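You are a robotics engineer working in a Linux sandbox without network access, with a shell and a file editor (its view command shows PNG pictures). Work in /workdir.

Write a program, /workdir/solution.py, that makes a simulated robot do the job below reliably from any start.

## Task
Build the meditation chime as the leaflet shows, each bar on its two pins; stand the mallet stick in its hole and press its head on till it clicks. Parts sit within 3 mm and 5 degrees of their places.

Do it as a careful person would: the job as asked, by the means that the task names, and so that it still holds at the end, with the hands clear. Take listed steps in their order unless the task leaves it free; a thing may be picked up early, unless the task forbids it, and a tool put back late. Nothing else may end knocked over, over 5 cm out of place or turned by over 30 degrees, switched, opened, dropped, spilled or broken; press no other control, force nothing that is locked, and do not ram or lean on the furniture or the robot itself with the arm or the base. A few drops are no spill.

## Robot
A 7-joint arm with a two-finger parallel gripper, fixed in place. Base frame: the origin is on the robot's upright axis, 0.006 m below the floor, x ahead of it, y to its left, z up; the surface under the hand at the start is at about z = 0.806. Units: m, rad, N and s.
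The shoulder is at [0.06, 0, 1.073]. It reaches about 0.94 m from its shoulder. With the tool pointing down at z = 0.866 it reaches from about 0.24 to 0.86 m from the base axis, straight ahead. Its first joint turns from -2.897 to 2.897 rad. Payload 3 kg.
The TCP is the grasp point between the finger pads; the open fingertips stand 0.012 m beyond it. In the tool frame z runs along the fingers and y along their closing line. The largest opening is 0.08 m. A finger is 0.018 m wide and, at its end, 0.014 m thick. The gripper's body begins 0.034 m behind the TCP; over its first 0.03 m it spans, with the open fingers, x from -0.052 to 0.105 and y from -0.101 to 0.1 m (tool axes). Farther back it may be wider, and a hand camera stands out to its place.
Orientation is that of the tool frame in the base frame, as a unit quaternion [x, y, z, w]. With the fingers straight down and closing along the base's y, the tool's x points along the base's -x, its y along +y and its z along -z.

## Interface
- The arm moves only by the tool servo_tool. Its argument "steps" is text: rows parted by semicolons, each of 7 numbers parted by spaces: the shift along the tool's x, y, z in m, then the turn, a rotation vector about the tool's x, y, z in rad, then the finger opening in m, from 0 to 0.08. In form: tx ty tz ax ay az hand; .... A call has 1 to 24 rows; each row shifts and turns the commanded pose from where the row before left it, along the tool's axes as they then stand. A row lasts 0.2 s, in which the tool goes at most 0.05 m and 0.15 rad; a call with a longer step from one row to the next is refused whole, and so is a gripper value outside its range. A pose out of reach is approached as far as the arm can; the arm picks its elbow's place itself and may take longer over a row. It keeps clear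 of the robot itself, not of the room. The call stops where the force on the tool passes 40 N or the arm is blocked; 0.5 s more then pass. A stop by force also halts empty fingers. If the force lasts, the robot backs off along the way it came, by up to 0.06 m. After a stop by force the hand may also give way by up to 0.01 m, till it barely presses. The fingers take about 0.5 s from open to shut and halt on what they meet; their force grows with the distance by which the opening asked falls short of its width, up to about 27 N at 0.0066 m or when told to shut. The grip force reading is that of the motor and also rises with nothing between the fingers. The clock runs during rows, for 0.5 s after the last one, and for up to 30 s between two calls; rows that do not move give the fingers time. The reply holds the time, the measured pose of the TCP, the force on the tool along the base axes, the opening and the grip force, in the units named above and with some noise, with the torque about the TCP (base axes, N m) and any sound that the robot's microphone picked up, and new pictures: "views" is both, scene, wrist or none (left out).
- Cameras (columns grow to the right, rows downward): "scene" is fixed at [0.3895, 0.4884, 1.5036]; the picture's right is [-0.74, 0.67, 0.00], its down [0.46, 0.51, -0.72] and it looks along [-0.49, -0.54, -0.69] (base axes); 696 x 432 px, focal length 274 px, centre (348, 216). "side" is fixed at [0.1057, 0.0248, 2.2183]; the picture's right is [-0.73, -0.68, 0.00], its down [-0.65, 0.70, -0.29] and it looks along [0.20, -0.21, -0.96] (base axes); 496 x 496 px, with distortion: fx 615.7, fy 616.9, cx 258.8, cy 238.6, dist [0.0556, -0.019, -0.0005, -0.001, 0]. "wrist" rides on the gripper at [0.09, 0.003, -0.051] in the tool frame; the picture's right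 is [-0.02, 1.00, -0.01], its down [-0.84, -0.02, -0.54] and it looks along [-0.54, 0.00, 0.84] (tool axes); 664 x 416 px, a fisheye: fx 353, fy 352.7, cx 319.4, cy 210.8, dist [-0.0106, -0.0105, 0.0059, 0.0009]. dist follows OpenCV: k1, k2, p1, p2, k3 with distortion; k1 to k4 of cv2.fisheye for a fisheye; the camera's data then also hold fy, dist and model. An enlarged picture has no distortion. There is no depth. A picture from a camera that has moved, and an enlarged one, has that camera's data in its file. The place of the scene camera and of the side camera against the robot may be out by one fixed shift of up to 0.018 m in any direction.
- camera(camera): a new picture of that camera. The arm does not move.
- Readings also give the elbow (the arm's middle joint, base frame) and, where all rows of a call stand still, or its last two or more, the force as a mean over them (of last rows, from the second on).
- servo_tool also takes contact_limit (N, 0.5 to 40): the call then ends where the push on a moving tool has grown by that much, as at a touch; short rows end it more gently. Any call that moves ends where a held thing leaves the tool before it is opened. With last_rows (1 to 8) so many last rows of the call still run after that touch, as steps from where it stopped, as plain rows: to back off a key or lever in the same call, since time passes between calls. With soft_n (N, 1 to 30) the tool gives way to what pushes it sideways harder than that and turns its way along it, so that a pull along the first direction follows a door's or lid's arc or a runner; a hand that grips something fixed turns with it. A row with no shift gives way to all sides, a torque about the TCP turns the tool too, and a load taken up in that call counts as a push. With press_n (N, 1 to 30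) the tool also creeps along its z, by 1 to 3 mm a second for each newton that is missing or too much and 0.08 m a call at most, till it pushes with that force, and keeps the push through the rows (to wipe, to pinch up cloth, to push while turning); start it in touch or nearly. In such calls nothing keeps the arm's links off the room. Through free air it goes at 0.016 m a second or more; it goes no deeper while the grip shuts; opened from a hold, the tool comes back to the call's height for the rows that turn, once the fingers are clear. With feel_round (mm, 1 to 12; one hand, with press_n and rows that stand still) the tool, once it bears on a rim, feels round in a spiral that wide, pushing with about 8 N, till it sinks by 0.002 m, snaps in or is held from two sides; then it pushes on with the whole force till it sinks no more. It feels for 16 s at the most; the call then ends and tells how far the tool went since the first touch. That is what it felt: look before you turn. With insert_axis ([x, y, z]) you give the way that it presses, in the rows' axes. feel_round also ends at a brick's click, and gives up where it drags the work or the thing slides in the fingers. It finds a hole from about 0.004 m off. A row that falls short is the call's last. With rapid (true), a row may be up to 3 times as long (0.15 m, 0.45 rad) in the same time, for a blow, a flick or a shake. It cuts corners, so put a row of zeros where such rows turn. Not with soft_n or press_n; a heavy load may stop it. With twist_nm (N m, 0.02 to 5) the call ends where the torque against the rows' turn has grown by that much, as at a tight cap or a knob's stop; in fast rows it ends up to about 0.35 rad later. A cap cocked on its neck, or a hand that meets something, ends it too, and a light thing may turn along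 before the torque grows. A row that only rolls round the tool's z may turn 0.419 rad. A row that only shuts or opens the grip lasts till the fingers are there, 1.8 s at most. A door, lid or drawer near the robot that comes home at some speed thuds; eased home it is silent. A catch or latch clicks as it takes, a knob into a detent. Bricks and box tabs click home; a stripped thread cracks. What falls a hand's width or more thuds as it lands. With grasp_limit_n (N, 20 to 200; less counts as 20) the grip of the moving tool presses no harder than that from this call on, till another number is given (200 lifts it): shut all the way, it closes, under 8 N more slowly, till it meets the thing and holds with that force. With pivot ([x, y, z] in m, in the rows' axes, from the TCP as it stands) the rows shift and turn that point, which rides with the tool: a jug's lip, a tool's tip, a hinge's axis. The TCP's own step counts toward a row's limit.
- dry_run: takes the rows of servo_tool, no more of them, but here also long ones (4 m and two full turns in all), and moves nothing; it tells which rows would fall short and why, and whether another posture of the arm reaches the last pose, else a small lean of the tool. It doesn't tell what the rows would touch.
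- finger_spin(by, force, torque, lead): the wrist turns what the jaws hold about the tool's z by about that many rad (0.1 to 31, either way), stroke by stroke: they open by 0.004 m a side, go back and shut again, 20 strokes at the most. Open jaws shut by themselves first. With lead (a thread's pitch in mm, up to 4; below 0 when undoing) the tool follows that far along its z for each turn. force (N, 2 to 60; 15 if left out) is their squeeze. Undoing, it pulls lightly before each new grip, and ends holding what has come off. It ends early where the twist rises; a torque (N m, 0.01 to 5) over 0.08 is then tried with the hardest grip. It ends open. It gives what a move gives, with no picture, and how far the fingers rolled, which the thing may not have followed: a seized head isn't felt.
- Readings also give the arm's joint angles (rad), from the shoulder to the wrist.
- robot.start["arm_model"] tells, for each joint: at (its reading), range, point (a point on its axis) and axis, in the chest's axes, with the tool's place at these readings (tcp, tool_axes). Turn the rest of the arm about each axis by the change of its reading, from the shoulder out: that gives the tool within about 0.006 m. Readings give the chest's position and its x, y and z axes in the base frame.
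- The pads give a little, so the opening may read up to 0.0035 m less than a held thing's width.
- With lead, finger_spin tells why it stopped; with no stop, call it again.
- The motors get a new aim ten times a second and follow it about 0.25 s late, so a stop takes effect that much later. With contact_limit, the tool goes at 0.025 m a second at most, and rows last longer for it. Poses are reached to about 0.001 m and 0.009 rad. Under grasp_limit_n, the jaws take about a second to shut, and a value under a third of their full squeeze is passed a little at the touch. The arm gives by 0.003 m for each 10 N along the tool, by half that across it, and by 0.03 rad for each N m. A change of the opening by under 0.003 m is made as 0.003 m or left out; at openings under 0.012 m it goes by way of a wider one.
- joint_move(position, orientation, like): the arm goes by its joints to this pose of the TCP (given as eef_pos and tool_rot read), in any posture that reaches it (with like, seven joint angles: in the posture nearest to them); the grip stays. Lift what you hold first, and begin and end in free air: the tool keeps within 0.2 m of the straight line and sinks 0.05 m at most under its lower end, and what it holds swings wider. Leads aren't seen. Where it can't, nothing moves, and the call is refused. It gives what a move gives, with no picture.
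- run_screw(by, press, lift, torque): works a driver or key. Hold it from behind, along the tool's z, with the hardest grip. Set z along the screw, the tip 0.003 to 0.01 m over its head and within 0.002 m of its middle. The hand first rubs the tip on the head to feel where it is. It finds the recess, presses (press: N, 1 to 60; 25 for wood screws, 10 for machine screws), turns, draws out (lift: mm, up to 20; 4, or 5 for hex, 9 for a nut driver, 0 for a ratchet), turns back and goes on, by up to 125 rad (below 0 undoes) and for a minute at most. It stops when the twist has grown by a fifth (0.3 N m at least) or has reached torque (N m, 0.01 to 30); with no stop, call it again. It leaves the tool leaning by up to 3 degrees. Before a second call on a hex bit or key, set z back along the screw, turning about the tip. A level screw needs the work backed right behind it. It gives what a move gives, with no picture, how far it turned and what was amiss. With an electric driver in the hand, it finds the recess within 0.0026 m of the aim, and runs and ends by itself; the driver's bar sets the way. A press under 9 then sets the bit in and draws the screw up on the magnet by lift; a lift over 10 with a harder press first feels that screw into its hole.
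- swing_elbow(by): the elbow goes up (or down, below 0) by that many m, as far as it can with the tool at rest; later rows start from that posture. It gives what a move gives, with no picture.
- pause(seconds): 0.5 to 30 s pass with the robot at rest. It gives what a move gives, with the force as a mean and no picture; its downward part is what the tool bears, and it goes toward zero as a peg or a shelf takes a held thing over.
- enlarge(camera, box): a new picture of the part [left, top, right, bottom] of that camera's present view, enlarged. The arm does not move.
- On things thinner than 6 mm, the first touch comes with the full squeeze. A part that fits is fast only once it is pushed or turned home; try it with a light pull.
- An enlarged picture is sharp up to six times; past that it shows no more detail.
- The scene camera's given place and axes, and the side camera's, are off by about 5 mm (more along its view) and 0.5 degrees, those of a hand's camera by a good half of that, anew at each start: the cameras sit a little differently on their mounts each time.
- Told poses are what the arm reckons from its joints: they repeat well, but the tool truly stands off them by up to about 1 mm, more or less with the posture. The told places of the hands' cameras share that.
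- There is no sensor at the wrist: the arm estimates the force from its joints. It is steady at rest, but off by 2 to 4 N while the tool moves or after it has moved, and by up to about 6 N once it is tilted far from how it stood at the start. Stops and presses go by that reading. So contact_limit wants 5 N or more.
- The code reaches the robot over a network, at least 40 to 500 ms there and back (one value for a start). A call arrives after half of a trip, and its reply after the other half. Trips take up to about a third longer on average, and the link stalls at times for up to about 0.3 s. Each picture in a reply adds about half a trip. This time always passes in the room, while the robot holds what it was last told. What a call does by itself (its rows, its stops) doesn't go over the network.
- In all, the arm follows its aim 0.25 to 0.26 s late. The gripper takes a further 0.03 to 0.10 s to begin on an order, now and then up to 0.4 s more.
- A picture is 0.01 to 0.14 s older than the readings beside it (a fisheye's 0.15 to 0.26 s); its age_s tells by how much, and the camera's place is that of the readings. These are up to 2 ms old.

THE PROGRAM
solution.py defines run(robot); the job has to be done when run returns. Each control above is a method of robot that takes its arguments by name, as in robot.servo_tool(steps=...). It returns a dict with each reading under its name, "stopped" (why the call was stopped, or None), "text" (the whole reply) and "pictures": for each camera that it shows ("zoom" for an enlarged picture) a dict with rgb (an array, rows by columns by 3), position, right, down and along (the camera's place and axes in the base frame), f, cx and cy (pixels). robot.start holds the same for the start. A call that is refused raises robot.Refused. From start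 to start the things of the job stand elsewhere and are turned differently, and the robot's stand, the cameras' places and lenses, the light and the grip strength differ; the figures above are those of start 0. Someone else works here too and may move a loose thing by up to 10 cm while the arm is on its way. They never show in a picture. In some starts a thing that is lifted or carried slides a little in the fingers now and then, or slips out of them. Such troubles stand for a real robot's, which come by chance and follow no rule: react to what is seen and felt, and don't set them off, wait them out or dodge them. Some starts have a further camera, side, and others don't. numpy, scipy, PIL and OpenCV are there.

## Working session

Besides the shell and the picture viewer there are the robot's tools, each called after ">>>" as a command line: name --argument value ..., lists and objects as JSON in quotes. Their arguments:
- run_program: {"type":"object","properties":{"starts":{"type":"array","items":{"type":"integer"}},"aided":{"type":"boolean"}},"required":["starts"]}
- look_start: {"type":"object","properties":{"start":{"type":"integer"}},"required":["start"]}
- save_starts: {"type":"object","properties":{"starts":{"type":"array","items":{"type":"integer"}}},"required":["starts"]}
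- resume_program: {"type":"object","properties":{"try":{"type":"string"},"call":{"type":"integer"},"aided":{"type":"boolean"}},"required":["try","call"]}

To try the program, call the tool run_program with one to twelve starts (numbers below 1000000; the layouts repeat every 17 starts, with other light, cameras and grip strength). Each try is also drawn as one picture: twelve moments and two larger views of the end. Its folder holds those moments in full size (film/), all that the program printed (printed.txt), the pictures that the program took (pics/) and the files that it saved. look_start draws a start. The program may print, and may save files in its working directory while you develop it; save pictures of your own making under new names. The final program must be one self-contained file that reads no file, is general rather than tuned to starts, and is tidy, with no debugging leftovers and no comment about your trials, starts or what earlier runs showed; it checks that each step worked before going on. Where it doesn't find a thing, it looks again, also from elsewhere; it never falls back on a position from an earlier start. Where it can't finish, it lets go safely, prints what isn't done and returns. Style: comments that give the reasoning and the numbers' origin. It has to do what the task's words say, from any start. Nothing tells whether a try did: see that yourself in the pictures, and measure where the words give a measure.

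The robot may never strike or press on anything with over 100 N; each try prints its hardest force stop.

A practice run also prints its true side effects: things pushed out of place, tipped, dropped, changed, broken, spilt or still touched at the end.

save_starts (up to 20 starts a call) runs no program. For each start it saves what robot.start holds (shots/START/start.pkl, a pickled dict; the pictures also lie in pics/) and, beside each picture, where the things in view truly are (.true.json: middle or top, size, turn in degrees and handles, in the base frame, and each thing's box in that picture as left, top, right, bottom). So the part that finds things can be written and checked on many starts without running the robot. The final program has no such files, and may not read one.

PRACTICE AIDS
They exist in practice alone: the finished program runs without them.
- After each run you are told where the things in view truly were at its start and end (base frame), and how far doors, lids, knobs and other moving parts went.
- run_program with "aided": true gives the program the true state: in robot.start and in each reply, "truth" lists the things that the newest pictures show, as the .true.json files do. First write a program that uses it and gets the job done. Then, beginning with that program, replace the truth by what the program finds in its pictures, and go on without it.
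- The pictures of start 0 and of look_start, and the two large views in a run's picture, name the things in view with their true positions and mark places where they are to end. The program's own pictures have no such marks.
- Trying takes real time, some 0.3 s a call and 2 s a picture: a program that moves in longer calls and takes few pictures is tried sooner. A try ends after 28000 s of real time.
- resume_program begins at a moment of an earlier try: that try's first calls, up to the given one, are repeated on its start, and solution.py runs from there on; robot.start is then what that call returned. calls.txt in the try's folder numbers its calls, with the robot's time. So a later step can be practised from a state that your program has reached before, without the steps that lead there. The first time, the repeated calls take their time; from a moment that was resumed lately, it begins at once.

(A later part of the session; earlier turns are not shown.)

```bash
cd /workdir && ls && wc -l src/* && cat build.sh
```

```text
L
P
S
T
__pycache__
all.txt
build.sh
dev
explib.py
geo_fit.py
geo_lib.py
p.py
pics
runs
shots
solution.py
src
start0
tile.py
v
    36 src/00_head.py
    61 src/10_geometry.py
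   224 src/15_parts.py
   400 src/20_view.py
   242 src/40_arm.py
   395 src/50_bench.py
   227 src/60_grasp.py
   468 src/70_job.py
    10 src/90_run.py
  2063 total
#!/bin/bash
cd /workdir
if [ "$1" = final ]; then cat src/[0-9]*.py | grep -v '#dev$' > solution.py
else cat src/[0-9]*.py dev/hook.py > solution.py; fi
python3 -m py_compile solution.py && wc -l solution.py
```

```bash
cd /workdir && cat src/70_job.py
```

```text
# ---------------------------------------------------------------------------
# The job
# ---------------------------------------------------------------------------

# Where to aim, in mm along the tool's x and y, at each try to seat a part. The second try
# only measures anew. Pegs and holes catch from 1.5 mm off, and the camera knows x least.
NUDGES = ((0, 0), (0, 0), (1.8, 0), (-1.8, 0), (0, 1.5), (0, -1.5), (3.6, 0), (-3.6, 0))
# The stick catches from under 1 mm off, so at each try it is also dabbed round the aim, in the motors' 1 mm steps.
DABS = ((1, 1), (1, -1), (-1, -1), (-1, 1), (0, 2), (2, 0), (0, -2), (-2, 0), (0, 1), (1, 0), (0, -1), (-1, 0))
# Force and lean of the pushes on the head. A push fit takes 5 to 25 N; from about 28 N on, a ball creeps in a weak grip.
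# The head jams if it is over 0.11 rad askew, which a ball doesn't show, so it is also rocked once round by that much.
HEAD_PUSHES = [(20, STRAIGHT), *((23, 0.11 * spin[:3, 0]) for spin in spins(8)), (30, STRAIGHT)]
MOST_STEPS = 24     # looks, picks and placings for one part, before it is given up


class Job(Bench):
    def __init__(self, robot):
        super().__init__(robot)
        self.goal = self.arm.tool   # the tool pose that the present step is after
        self.base_moved = False
        self.homes = {}             # where the parts lay at first
        self.stick_views = []       # of the stick in its hole, as long as nothing has touched it since

    # -- where things belong --

    def seat(self, part):
        if part in self.bridges:
            first, last = np.array(DOWELS) * (1, 2 * self.bridges.index(part) - 1)
            place, yaw = (*(first + last) / 2, BRIDGE_HEIGHT), heading(last - first)
        elif part in self.bars:
            along = FIRST_PIN + PITCH * self.bars.index(part)
            place, yaw = (along, 0, BRIDGE_HEIGHT + FELT_HEIGHT + BAR_THICKNESS), np.pi / 2
        elif part is self.stick:
            place, yaw = (STICK_HOLE, 0, STICK_LENGTH - HOLE_DEPTH), 0
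        else:
            # The stick can lean by 2 degrees in its hole. The head meets it where it is, but should end upright.
            stick = self.stick.pose if self.held else self.seat(self.stick)
            return stick @ pose(UP * (HEAD_FLAT - SOCKET_DEPTH) * self.mm)
        return self.base.pose @ pose(np.array(place) * self.mm, (0, 0, yaw))

    def overlap(self, part):
        """How far a part slides over its pegs or into its hole."""
        if part.turns:
            return (DOWEL_HEIGHT if part in self.bridges else PIN_HEIGHT - FELT_HEIGHT) * self.mm
        return (HOLE_DEPTH if part is self.stick else SOCKET_DEPTH) * self.mm

    def off_seat(self, part):
        """How far the part's middle is from its place, and by what angle it is out."""
        offset = inverse(self.seat(part)) @ part.pose
        shift = carry(offset, part.centre) - part.centre
        tilt, askew = np.linalg.norm(offset[:2, 2]) * (part is not self.head), offset[1, 0] * bool(part.turns)
        return shift, np.hypot(tilt, askew)

    def on_seat(self, part, mm=3, degrees=5):
        """By default, within what the task allows."""
        shift, angle = self.off_seat(part)
        mm < 9 and note("on seat?", part.name, shift * 1000, angle * 57.3)  #dev
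        return np.linalg.norm(shift) < mm * MM and angle < np.radians(degrees)

    # -- measuring --

    def confirm(self, part, views, **options):
        """Refine a loose part's pose; the newest view mustn't show that it is gone."""
        seen = self.refit(part, views, **options)
        if min(seen, support([part], views[-1:], self.others(part), if_hidden=1.0)) < SEEN:
            self.lose(part)
            raise Setback(f"the {part.name} isn't where it was")

    def confirm_chime(self, views):
        before = self.base.pose
        self.fit_chime(views)
        seen = support(self.built, views[-1:], self.others(*self.built), if_hidden=1.0)
        note("chime", seen, difference(before, self.base.pose) * 1000, truth_error(self.base))  #dev
        # One pin's pitch off, 0.55 of the outline still fits. In the later, closer views the load shades much of it.
        if seen < (0.7 if len(views) == 1 else 0.5):
            place_parts(self.built, before)
            self.base_moved = True
            raise Setback("the base isn't where it was")

    def measure_load(self, view):
        """Find where the held part sits in the fingers, in which it may have slid or turned."""
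        part, tool = self.held, self.arm.tool
        # The pads' groove centres the stick, which the camera sees too nearly end-on to tell.
        slack = (3, 1, 2, 20, 50, 10) if part.turns else (0.3, 0.3, 3, 30, 30, 1)
        turns = [0] if part is self.head else both_ways(0.1, 0.25)
        slides = itertools.product(turns, (0, 5 * MM), [0] if part is self.stick else both_ways(5 * MM))
        starts = [tool @ pose((x, 0, z), (0, turn, 0)) @ self.in_hand for turn, z, x in slides][1:]
        starts += [part.turned((roll, 0, 0)) for roll in (0.4, -0.4, np.pi / 2) if part in self.bars]
        seen = self.refit(part, [view], slack)
        if seen < 0.8:
            part.pose = tool @ self.in_hand
            seen = self.refit(part, [view], slack, reach=5, starts=starts)
        if seen > SEEN:
            self.in_hand = inverse(tool) @ part.pose
        part.pose = tool @ self.in_hand
        note("in hand", self.in_hand[:3, 3] * 1000, self.in_hand[:3, 2] * 1000)  #dev
        return seen > SEEN

    # -- picking up --

    def grasps(self, part):
        if part in self.bars:
            # Held deeper, a bar would be off its pins when the fingers stop over its neighbour.
            return beam_grasps(part, 7.3 * self.mm)
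        return {"bridge": bridge_grasps, "stick": stick_grasps, "head": head_grasps}[part.name](part, self.mm)

    def pick(self, part):
        """Take the part and lift it, or only make room for that."""
        self.arm.opening = WIDE
        views = []
        if not part.turns or self.lost_at[part]:
            views = self.views_round(part)
            self.confirm(part, views, slack=ANYHOW if self.lost_at[part] else AS_IT_LAY, reach=5, starts=self.leanings(part))
        grasp, _ = Planner(self, part).plan(self.grasps(part))
        self.goal = part.pose @ grasp.hold
        self.travel(self.arm.drawn_in(withdrawn(self.goal, 0.1)))
        views.append(self.camera.view())
        self.confirm(part, views, reach=5)
        if part is self.head:
            way, evidence = socket_way(part, views, self.others(part), self.mm)
            # A ball tipped just past its flat's edge gives about 0.06; till it has been handled, that isn't likely.
            part.pose = pointing(part.place, -way if evidence > (0.04 if part in self.homes else 0.12) else UP)

        grasp, slide = Planner(self, part).plan(self.grasps(part))
        if slide:
            self.slide(*slide)
            part.pose = pose(slide.way) @ part.pose
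            return
        self.goal, self.arm.opening = part.pose @ grasp.hold, grasp.opening
        skin = part.skin()
        top = skin[np.linalg.norm(skin[:, :2] - self.goal[:2, 3], axis=1) < 0.03, 2].max()
        depth = top - carry(self.goal, fingertips(grasp.opening))[:, 2].min()
        self.travel(self.arm.drawn_in(withdrawn(self.goal, 0.08)))
        if not self.move(withdrawn(self.goal, depth + 10 * MM), step=0.005, contact_limit=TOUCH):
            raise Blocked("something is in the hand's way")
        views.append(self.camera.view())
        self.confirm(part, views)
        self.goal = part.pose @ grasp.hold
        self.feel_down(withdrawn(self.goal, depth + 5 * MM))
        self.take(part, grasp)
        # The head may lie close under the end of a bar; the stick has to leave its holder straight.
        way_out = [withdrawn(self.arm.aim, up) if part is self.head else raised(self.arm.aim, up) for up in (0.02, 0.035)]
        self.move(*map(self.arm.drawn_in, way_out), step=0.01)
        # Only resting on its flat is the head known to be square enough for the stick.
        if part is self.head and part.pose[2, 2] < 0.99:
            self.lay_down()

    def feel_down(self, hover):
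        """Go from the hover to the goal; the tips may meet what the part lies on a little early."""
        if self.arm.settle(hover):
            self.arm.shift((self.goal - hover)[:3, 3], step=CREEP, contact_limit=TOUCH)
        note("at grasp", difference(self.goal, self.arm.tool) * 1000, self.arm.force, self.arm.gap * 1000)  #dev
        if np.linalg.norm((self.goal - self.arm.tool)[:3, 3]) > 4 * MM:
            raise Blocked("something is in the hand's way")

    def take(self, part, grasp):
        self.arm.grip(0)
        note("gripped", self.arm.gap * 1000, grasp.width * 1000, self.arm.reply["finger_force"], self.arm.force)  #dev
        if not -4 * MM < self.arm.gap - grasp.width < 3 * MM:
            self.arm.grip(grasp.opening)
            raise Blocked(f"the fingers missed the {part.name}")
        self.homes.setdefault(part, levelled(part.pose, part.bottom))
        self.held, self.in_hand = part, self.squared_up(part)

    def squared_up(self, part):
        """Its pose in the fingers: the closing pads centre a part and turn it parallel to themselves."""
        in_hand = inverse(self.arm.tool) @ part.pose
        axes, closing, grooves = in_hand[:3, :3], np.array([0, 1, 0]), UP * 4 * MM
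        if part.turns:
            side = axes[:, abs(axes[1]).argmax()]
            turn = np.cross(side * np.sign(side[1]), closing)
        else:
            turn = np.cross(closing, axes[:, 2]) * axes[1, 2] * (part is self.stick)
        in_hand = pose(grooves, turn) @ pose(-grooves) @ in_hand
        return pose(-carry(in_hand, part.centre) * closing) @ in_hand

    def slide(self, touch, way, force=6):
        """Set the shut fingertips on a part and draw it along under them."""
        self.goal, self.arm.opening = touch, 0
        self.travel(raised(touch, 0.03))
        touched = not self.move(raised(touch, -8 * MM), step=CREEP, contact_limit=TOUCH)
        note("touch", touched, (self.arm.tool - touch)[:3, 3] * 1000, way * 1000)  #dev
        if self.arm.tool[2, 3] > touch[2, 3] + 7 * MM:
            raise Blocked("something is in the hand's way")
        if not touched or force > TOUCH:
            self.arm.press(touch[:3, 2], [(force, STRAIGHT)])
        self.arm.shift(way, step=0.002, press_n=min(force, TOUCH))
        self.arm.shift(UP * 0.03)
        self.arm.opening = WIDE
        self.move(self.arm.drawn_in(raised(self.arm.aim, 0.07)))

    # -- putting down --

    def release_height(self, part, opening):
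        """A finger doesn't fit between two seated bars, so a bar slides down its pins from there."""
        if part not in self.bars or not set(self.built) & set(self.bars):
            return 0.0
        return 2 * MM - carry(inverse(self.in_hand), fingertips(opening))[:, 2].min()

    def place(self, part):
        """Lower the held part onto its seat and let go; False if it won't go on as it is held."""
        planner, overlap, views = Planner(self, part), self.overlap(part), []
        opening = self.arm.gap + (5 if part.turns else 16) * MM

        def tool_for(height, spin):
            return self.seat(part) @ pose(UP * height) @ spin @ inverse(self.in_hand)

        def cost(spin):
            # A bar has to be on its pins, past their points, before the fingers open.
            above = self.release_height(part, opening)
            if above > overlap - 2 * MM or not is_placeable(part, inverse(self.in_hand)):
                return np.inf
            return planner.cost(tool_for(above + MM, spin), opening)

        def look():
            views[1:] = [self.camera.view()]
            measured = self.measure_load(views[-1])
            self.confirm_chime(views)
            if part is self.head:
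                self.refit(self.stick, self.stick_views + views)
            return measured

        spin = min(spins(part.turns or 12), key=cost)
        note("place cost", cost(spin))  #dev
        if cost(spin) > HOPELESS:
            return False
        if part is self.head and not self.stick_views:
            self.stick_views = self.views_round(self.stick)
            self.refit(self.stick, self.stick_views, reach=5)
        self.goal = tool_for(0, spin)
        self.travel(self.arm.drawn_in(pose(self.first_look(part)) @ tool_for(overlap, spin)))
        if not look():
            return False
        # The socket catches from 2 mm off. If the stick misses it, the head is tipped and has to be set on its flat again.
        for nudge in NUDGES[:1] if part is self.head else NUDGES:
            self.move(tool_for(overlap + 0.025, spin), tool_for(overlap + 0.008, spin), step=0.02)
            self.arm.correct_aim()
            if not look() or cost(spin) > HOPELESS:
                return False
            nudge = pose(turn=(0, 0, heading(self.arm.tool[:3, 1]) + np.pi / 2))[:3, :2] @ nudge * MM
            hover = pose(nudge) @ tool_for(overlap + 0.004, spin)
            if self.arm.settle(hover):
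                above = self.release_height(part, opening)
                self.lower(part, overlap + 0.004 - above)
                if part is self.stick:
                    self.find_hole(part, hover)
                if self.press_on(part) if part is self.head else look() and self.is_on(part, above):
                    self.let_go(opening)
                    part.pose = self.seat(part)
                    return True
            self.move(raised(self.arm.aim, overlap), step=0.01)
        return False

    def first_look(self, part):
        """Where the load waits, from over its seat, so that it doesn't hide the pegs."""
        if part in self.bridges:
            return (self.base.place - self.seat(part)[:3, 3]) * (1, 1, 0) + UP * 0.07
        if part in self.bars:
            return UP * 0.035 - 0.025 * self.base.pose[:3, 0]
        return UP * 0.05

    def lower(self, part, distance):
        down = -self.seat(part)[:3, 2]
        # What can be set right down is lowered till it touches.
        farther = 12 * MM if not part.turns else 2 * MM if distance > self.overlap(part) else 0
        if part is self.head:
            self.arm.heard_click, self.stick_views = False, []
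        self.move(pose(down * (distance + farther)) @ self.arm.aim, step=CREEP, contact_limit=TOUCH)
        note("lowered", self.off_seat(part)[0] * 1000, self.arm.force)  #dev

    def find_hole(self, stick, hover):
        """As long as the stick is stopped by the rim, lift it and lower it again a little aside."""
        depth = self.overlap(stick)
        for x, y in DABS:
            if self.off_seat(stick)[0][2] < depth - 7 * MM:
                return
            self.move(raised(self.arm.aim, 0.003))
            self.arm.settle(pose((x * MM, y * MM, 0)) @ hover)
            self.lower(stick, depth + 0.004)

    def press_on(self, head):
        """Press the head on till it clicks, and stand the mallet upright; False if the stick has missed the socket."""
        def in_socket():
            # Beside the socket, the stick keeps the head 13 mm high. Past its place, only the fingers slide on.
            head.pose = self.arm.tool @ self.in_hand
            note("head press", round(self.arm.force[2]), self.off_seat(head)[0] * 1000)  #dev
            return -4 * MM < self.off_seat(head)[0][2] < 9.5 * MM

        down = -self.stick.pose[:3, 2]
        self.arm.press(down, [(12, STRAIGHT)])      # only to let the stick's end find the socket
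        entered = in_socket() or self.arm.heard_click
        if entered:
            self.arm.press(down, HEAD_PUSHES, lambda: not in_socket() or self.arm.heard_click)
        if self.arm.heard_click:
            self.move(pose((self.seat(self.stick)[:3, 3] - head.place) * (1, 1, 0)) @ self.arm.aim, step=0.002)
        return entered

    def is_on(self, part, above):
        """Whether the held part has gone over its pegs or into its hole, rather than onto their ends or rim."""
        shift, angle = self.off_seat(part)
        note("is on?", shift * 1000, above * 1000, angle * 57.3)  #dev
        if part.turns:
            # Caught on the point of one pin, a bar is at least 3 degrees out.
            return np.linalg.norm(shift - UP * above) < 2.5 * MM and abs(part.pose[2, 0]) < np.radians(2)
        return shift[2] < 9.5 * MM and np.linalg.norm(shift[:2]) < 6 * MM and angle < np.radians(8)

    def let_go(self, opening):
        self.held = None
        self.arm.grip(opening)
        at = self.arm.aim
        self.move(withdrawn(at, 0.02), withdrawn(at, 0.035), step=0.015)
        self.arm.opening = WIDE
        self.move(self.arm.drawn_in(withdrawn(at, 0.1)))

    def settings(self, part, planner):
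        """Ways to set the load on the empty base or else where the bridges lay; the more upright, the cheaper."""
        homes = [self.base.pose]
        if len(self.built) > 1:
            one, other = (self.homes[bridge] for bridge in self.bridges)
            homes = [pose((other - one)[:3, 3] / 2) @ one @ pose((along, 0, 0)) for along in both_ways(0.04)]
        # What the hand doesn't lean, the part does; a long one may only roll.
        fingers = unit(self.in_hand[2, :3] * (not part.turns, 1, 1))
        axis, askew = unit(np.cross(fingers, UP)), np.arccos(-fingers[2])
        leans = np.unique(np.minimum(askew, (0, 0.2, 0.3, 0.4, 0.5, 0.6, 0.8)))
        for home, spin, lean in itertools.product(homes, spins(part.turns or 8), leans):
            part.pose = home @ spin @ pose(turn=axis * (lean - askew))
            part.pose = pose(home[:3, 3] - (*part.middle[:2], part.bottom)) @ part.pose
            if part in self.bridges and part.pose[2, 2] < 0.75:
                # It will fall back on its side, so what counts is the room to take it by its pins.
                yield 100 * lean + planner.best_grasp(part.pose, self.grasps(part), 2 * HOPELESS)[0], part.pose
            else:
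                yield -100 * lean, part.pose

    def layings(self, stick, planner):
        """Ways to lay the stick across the rails as a bar lay; the easier it is taken again, the cheaper."""
        for bar, spin in itertools.product(self.bars, spins(2)):
            level = pose(UP * SHAFT_RADIUS * self.mm, (0, np.pi / 2, 0))
            rolled = pose(-stick.centre, (0, 0, -heading(self.in_hand[2])))
            stick.pose = self.homes[bar] @ spin @ level @ rolled
            yield planner.best_grasp(stick.pose, self.grasps(stick), HOPELESS)[0], stick.pose

    def lay_down(self):
        part, opening = self.held, self.arm.gap + 16 * MM
        planner, hold = Planner(self, part), inverse(self.in_hand)
        options = [(cost + planner.cost(at @ hold, opening) + 3 * planner.rubbing(at), at @ hold)
                   for cost, at in (self.layings if part is self.stick else self.settings)(part, planner)]
        self.goal = min(options, key=lambda option: option[0])[1]
        note("lay down", min(o[0] for o in options), (self.goal @ self.in_hand)[2, :3] * 10)  #dev
        self.travel(raised(self.goal, 0.025))
        self.move(raised(self.goal, -MM), step=CREEP, contact_limit=TOUCH)
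        self.let_go(opening)

    # -- checking --

    def is_seated(self, part, views):
        """Judge by these views or, if they leave doubt, by closer ones from two sides."""
        expected = part.pose
        if part.turns and self.refit(part, views) > 0.85 and self.on_seat(part):
            return True
        part.pose = expected
        views = self.views_round(part)
        if part is self.stick:
            self.stick_views = views
        hung_up = [raised(at, self.overlap(part) / 2) for at in self.leanings(part)[:8]]
        self.confirm(part, views, slack=(5, 5, 8, 50, 50, 50), reach=5,
                     starts=[raised(expected, self.overlap(part)), *hung_up])
        # Till its head is pressed on, the stick may lean and sit high in its hole.
        return self.on_seat(part, mm=6 if part is self.stick else 3)

    def push_home(self, part):
        """Ease a part down and over to its place with the shut fingertips; a loose head wants a firm push."""
        planner = Planner(self, part)
        yaws = heading(part.pose[:3, 0]) + np.arange(0, 6, np.pi if part.turns else np.pi / 4)
        touch = min((by_fingertips(part.top, yaw) for yaw in yaws), key=lambda tool: planner.cost(tool, 0))
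        way = self.seat(part)[:3, 3] - part.place
        self.slide(touch, way * (1, 1, 0), FIRM if part is self.head and way[2] < -2 * MM else 10)
        part.pose = self.seat(part)

    def press_anew(self, head):
        """Set the head square where it sits and press it on. Lifted off, it would take the stick along."""
        views = self.views_round(head)
        for part in (head, self.stick):
            self.refit(part, views, reach=5)
        # It tips about the mouth of its socket, which puts its centre off the stick's axis.
        aside = carry(inverse(self.stick.pose), head.place)[:2] / (HEAD_FLAT * self.mm)
        axis = self.stick.pose[:3, :3] @ unit(np.r_[aside, np.sqrt(max(1 - aside @ aside, 0.5))])
        note("askew", np.degrees(np.arccos(axis @ self.stick.pose[:3, 2])))  #dev
        if self.arm.heard_click or np.linalg.norm(aside) < 0.07:
            return self.push_home(head)
        head.pose = pointing(head.place, axis)
        grasp, _ = Planner(self, head).plan(self.grasps(head))
        self.goal, self.arm.opening = head.pose @ grasp.hold, grasp.opening
        self.travel(withdrawn(self.goal, 0.05))
        self.feel_down(withdrawn(self.goal, 0.03))
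        self.take(head, grasp)
        mouth = head.place - axis * HEAD_FLAT * self.mm
        righting = pointing(mouth, self.stick.pose[:3, 2]) @ inverse(pointing(mouth, axis))
        self.move(righting @ self.arm.aim, step=MM, contact_limit=TOUCH)
        self.press_on(head)
        self.let_go(grasp.opening)
        head.pose = self.seat(head)

    # -- the whole --

    def add_to_chime(self, part):
        """The dowels place a bridge, and the felts level a bar, more exactly than the camera measures."""
        if part in self.bridges:
            part.pose = self.seat(part)
        elif part in self.bars:
            part.pose = self.seat(part) @ levelled(inverse(self.seat(part)) @ part.pose, 0)
        self.built.append(part)

    def install(self, part):
        """Work on one part, whatever happens to it on the way, till it is seen on its seat."""
        note("=====", part.name)  #dev
        remedies = itertools.cycle({self.stick: [self.pick], self.head: [self.press_anew]}.get(part, [self.push_home, self.pick]))
        for _ in range(MOST_STEPS):
            try:
                if self.base_moved:
                    self.seek_base()
                    self.base_moved, self.stick_views = False, []
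                if part.pose is None:
                    self.seek(part)
                if self.held and not self.place(part):
                    self.lay_down()
                    self.seek_base()
                if not self.on_seat(part, mm=20, degrees=15):
                    self.pick(part)
                elif self.is_seated(part, [self.camera.view()]):
                    return self.add_to_chime(part)
                else:
                    next(remedies)(part)
            except (Setback, self.arm.robot.Refused) as setback:
                note("SETBACK", setback)  #dev
                if isinstance(setback, (Blocked, self.arm.robot.Refused)):
                    self.snags.append(self.goal)
                self.arm.move(self.arm.drawn_in(raised(self.arm.aim, 0.04)), step=0.015)
        raise Failure(f"the {part.name} couldn't be fitted")

    def review(self, parts):
        """Look the chime over from two sides, and see again to any of these parts that doesn't sit right."""
        note("===== review")  #dev
        views = [self.camera.view() for turn in (-1.2, 1.2) if self.stand_over(self.base.place, 0.28, turn, 0)]
        self.fit_chime(views)
        doubtful = [part for part in parts if self.refit(part, views) < SEEN or not self.on_seat(part)]
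        self.base_moved = len(doubtful) > len(parts) / 2
        for part in doubtful:
            self.built.remove(part)
            self.install(part)

    def build(self):
        self.survey()
        self.bridges.sort(key=lambda bridge: np.inf if bridge.pose is None else np.linalg.norm(bridge.place - self.base.place))
        for part in (*self.bridges, *self.bars, self.stick, self.head):
            self.install(part)
        self.review([*self.bars, self.head])

    def withdraw(self):
        """Set down whatever is still held, and take the open hand well clear."""
        with contextlib.suppress(Setback, self.arm.robot.Refused):
            if self.held:
                self.lay_down()
        with contextlib.suppress(Setback, self.arm.robot.Refused):
            self.arm.opening = 0 if self.held else WIDE
            height = max(0, self.level + 0.33 - self.arm.aim[2, 3])
            self.move(self.arm.drawn_in(raised(self.arm.aim, height)))
```

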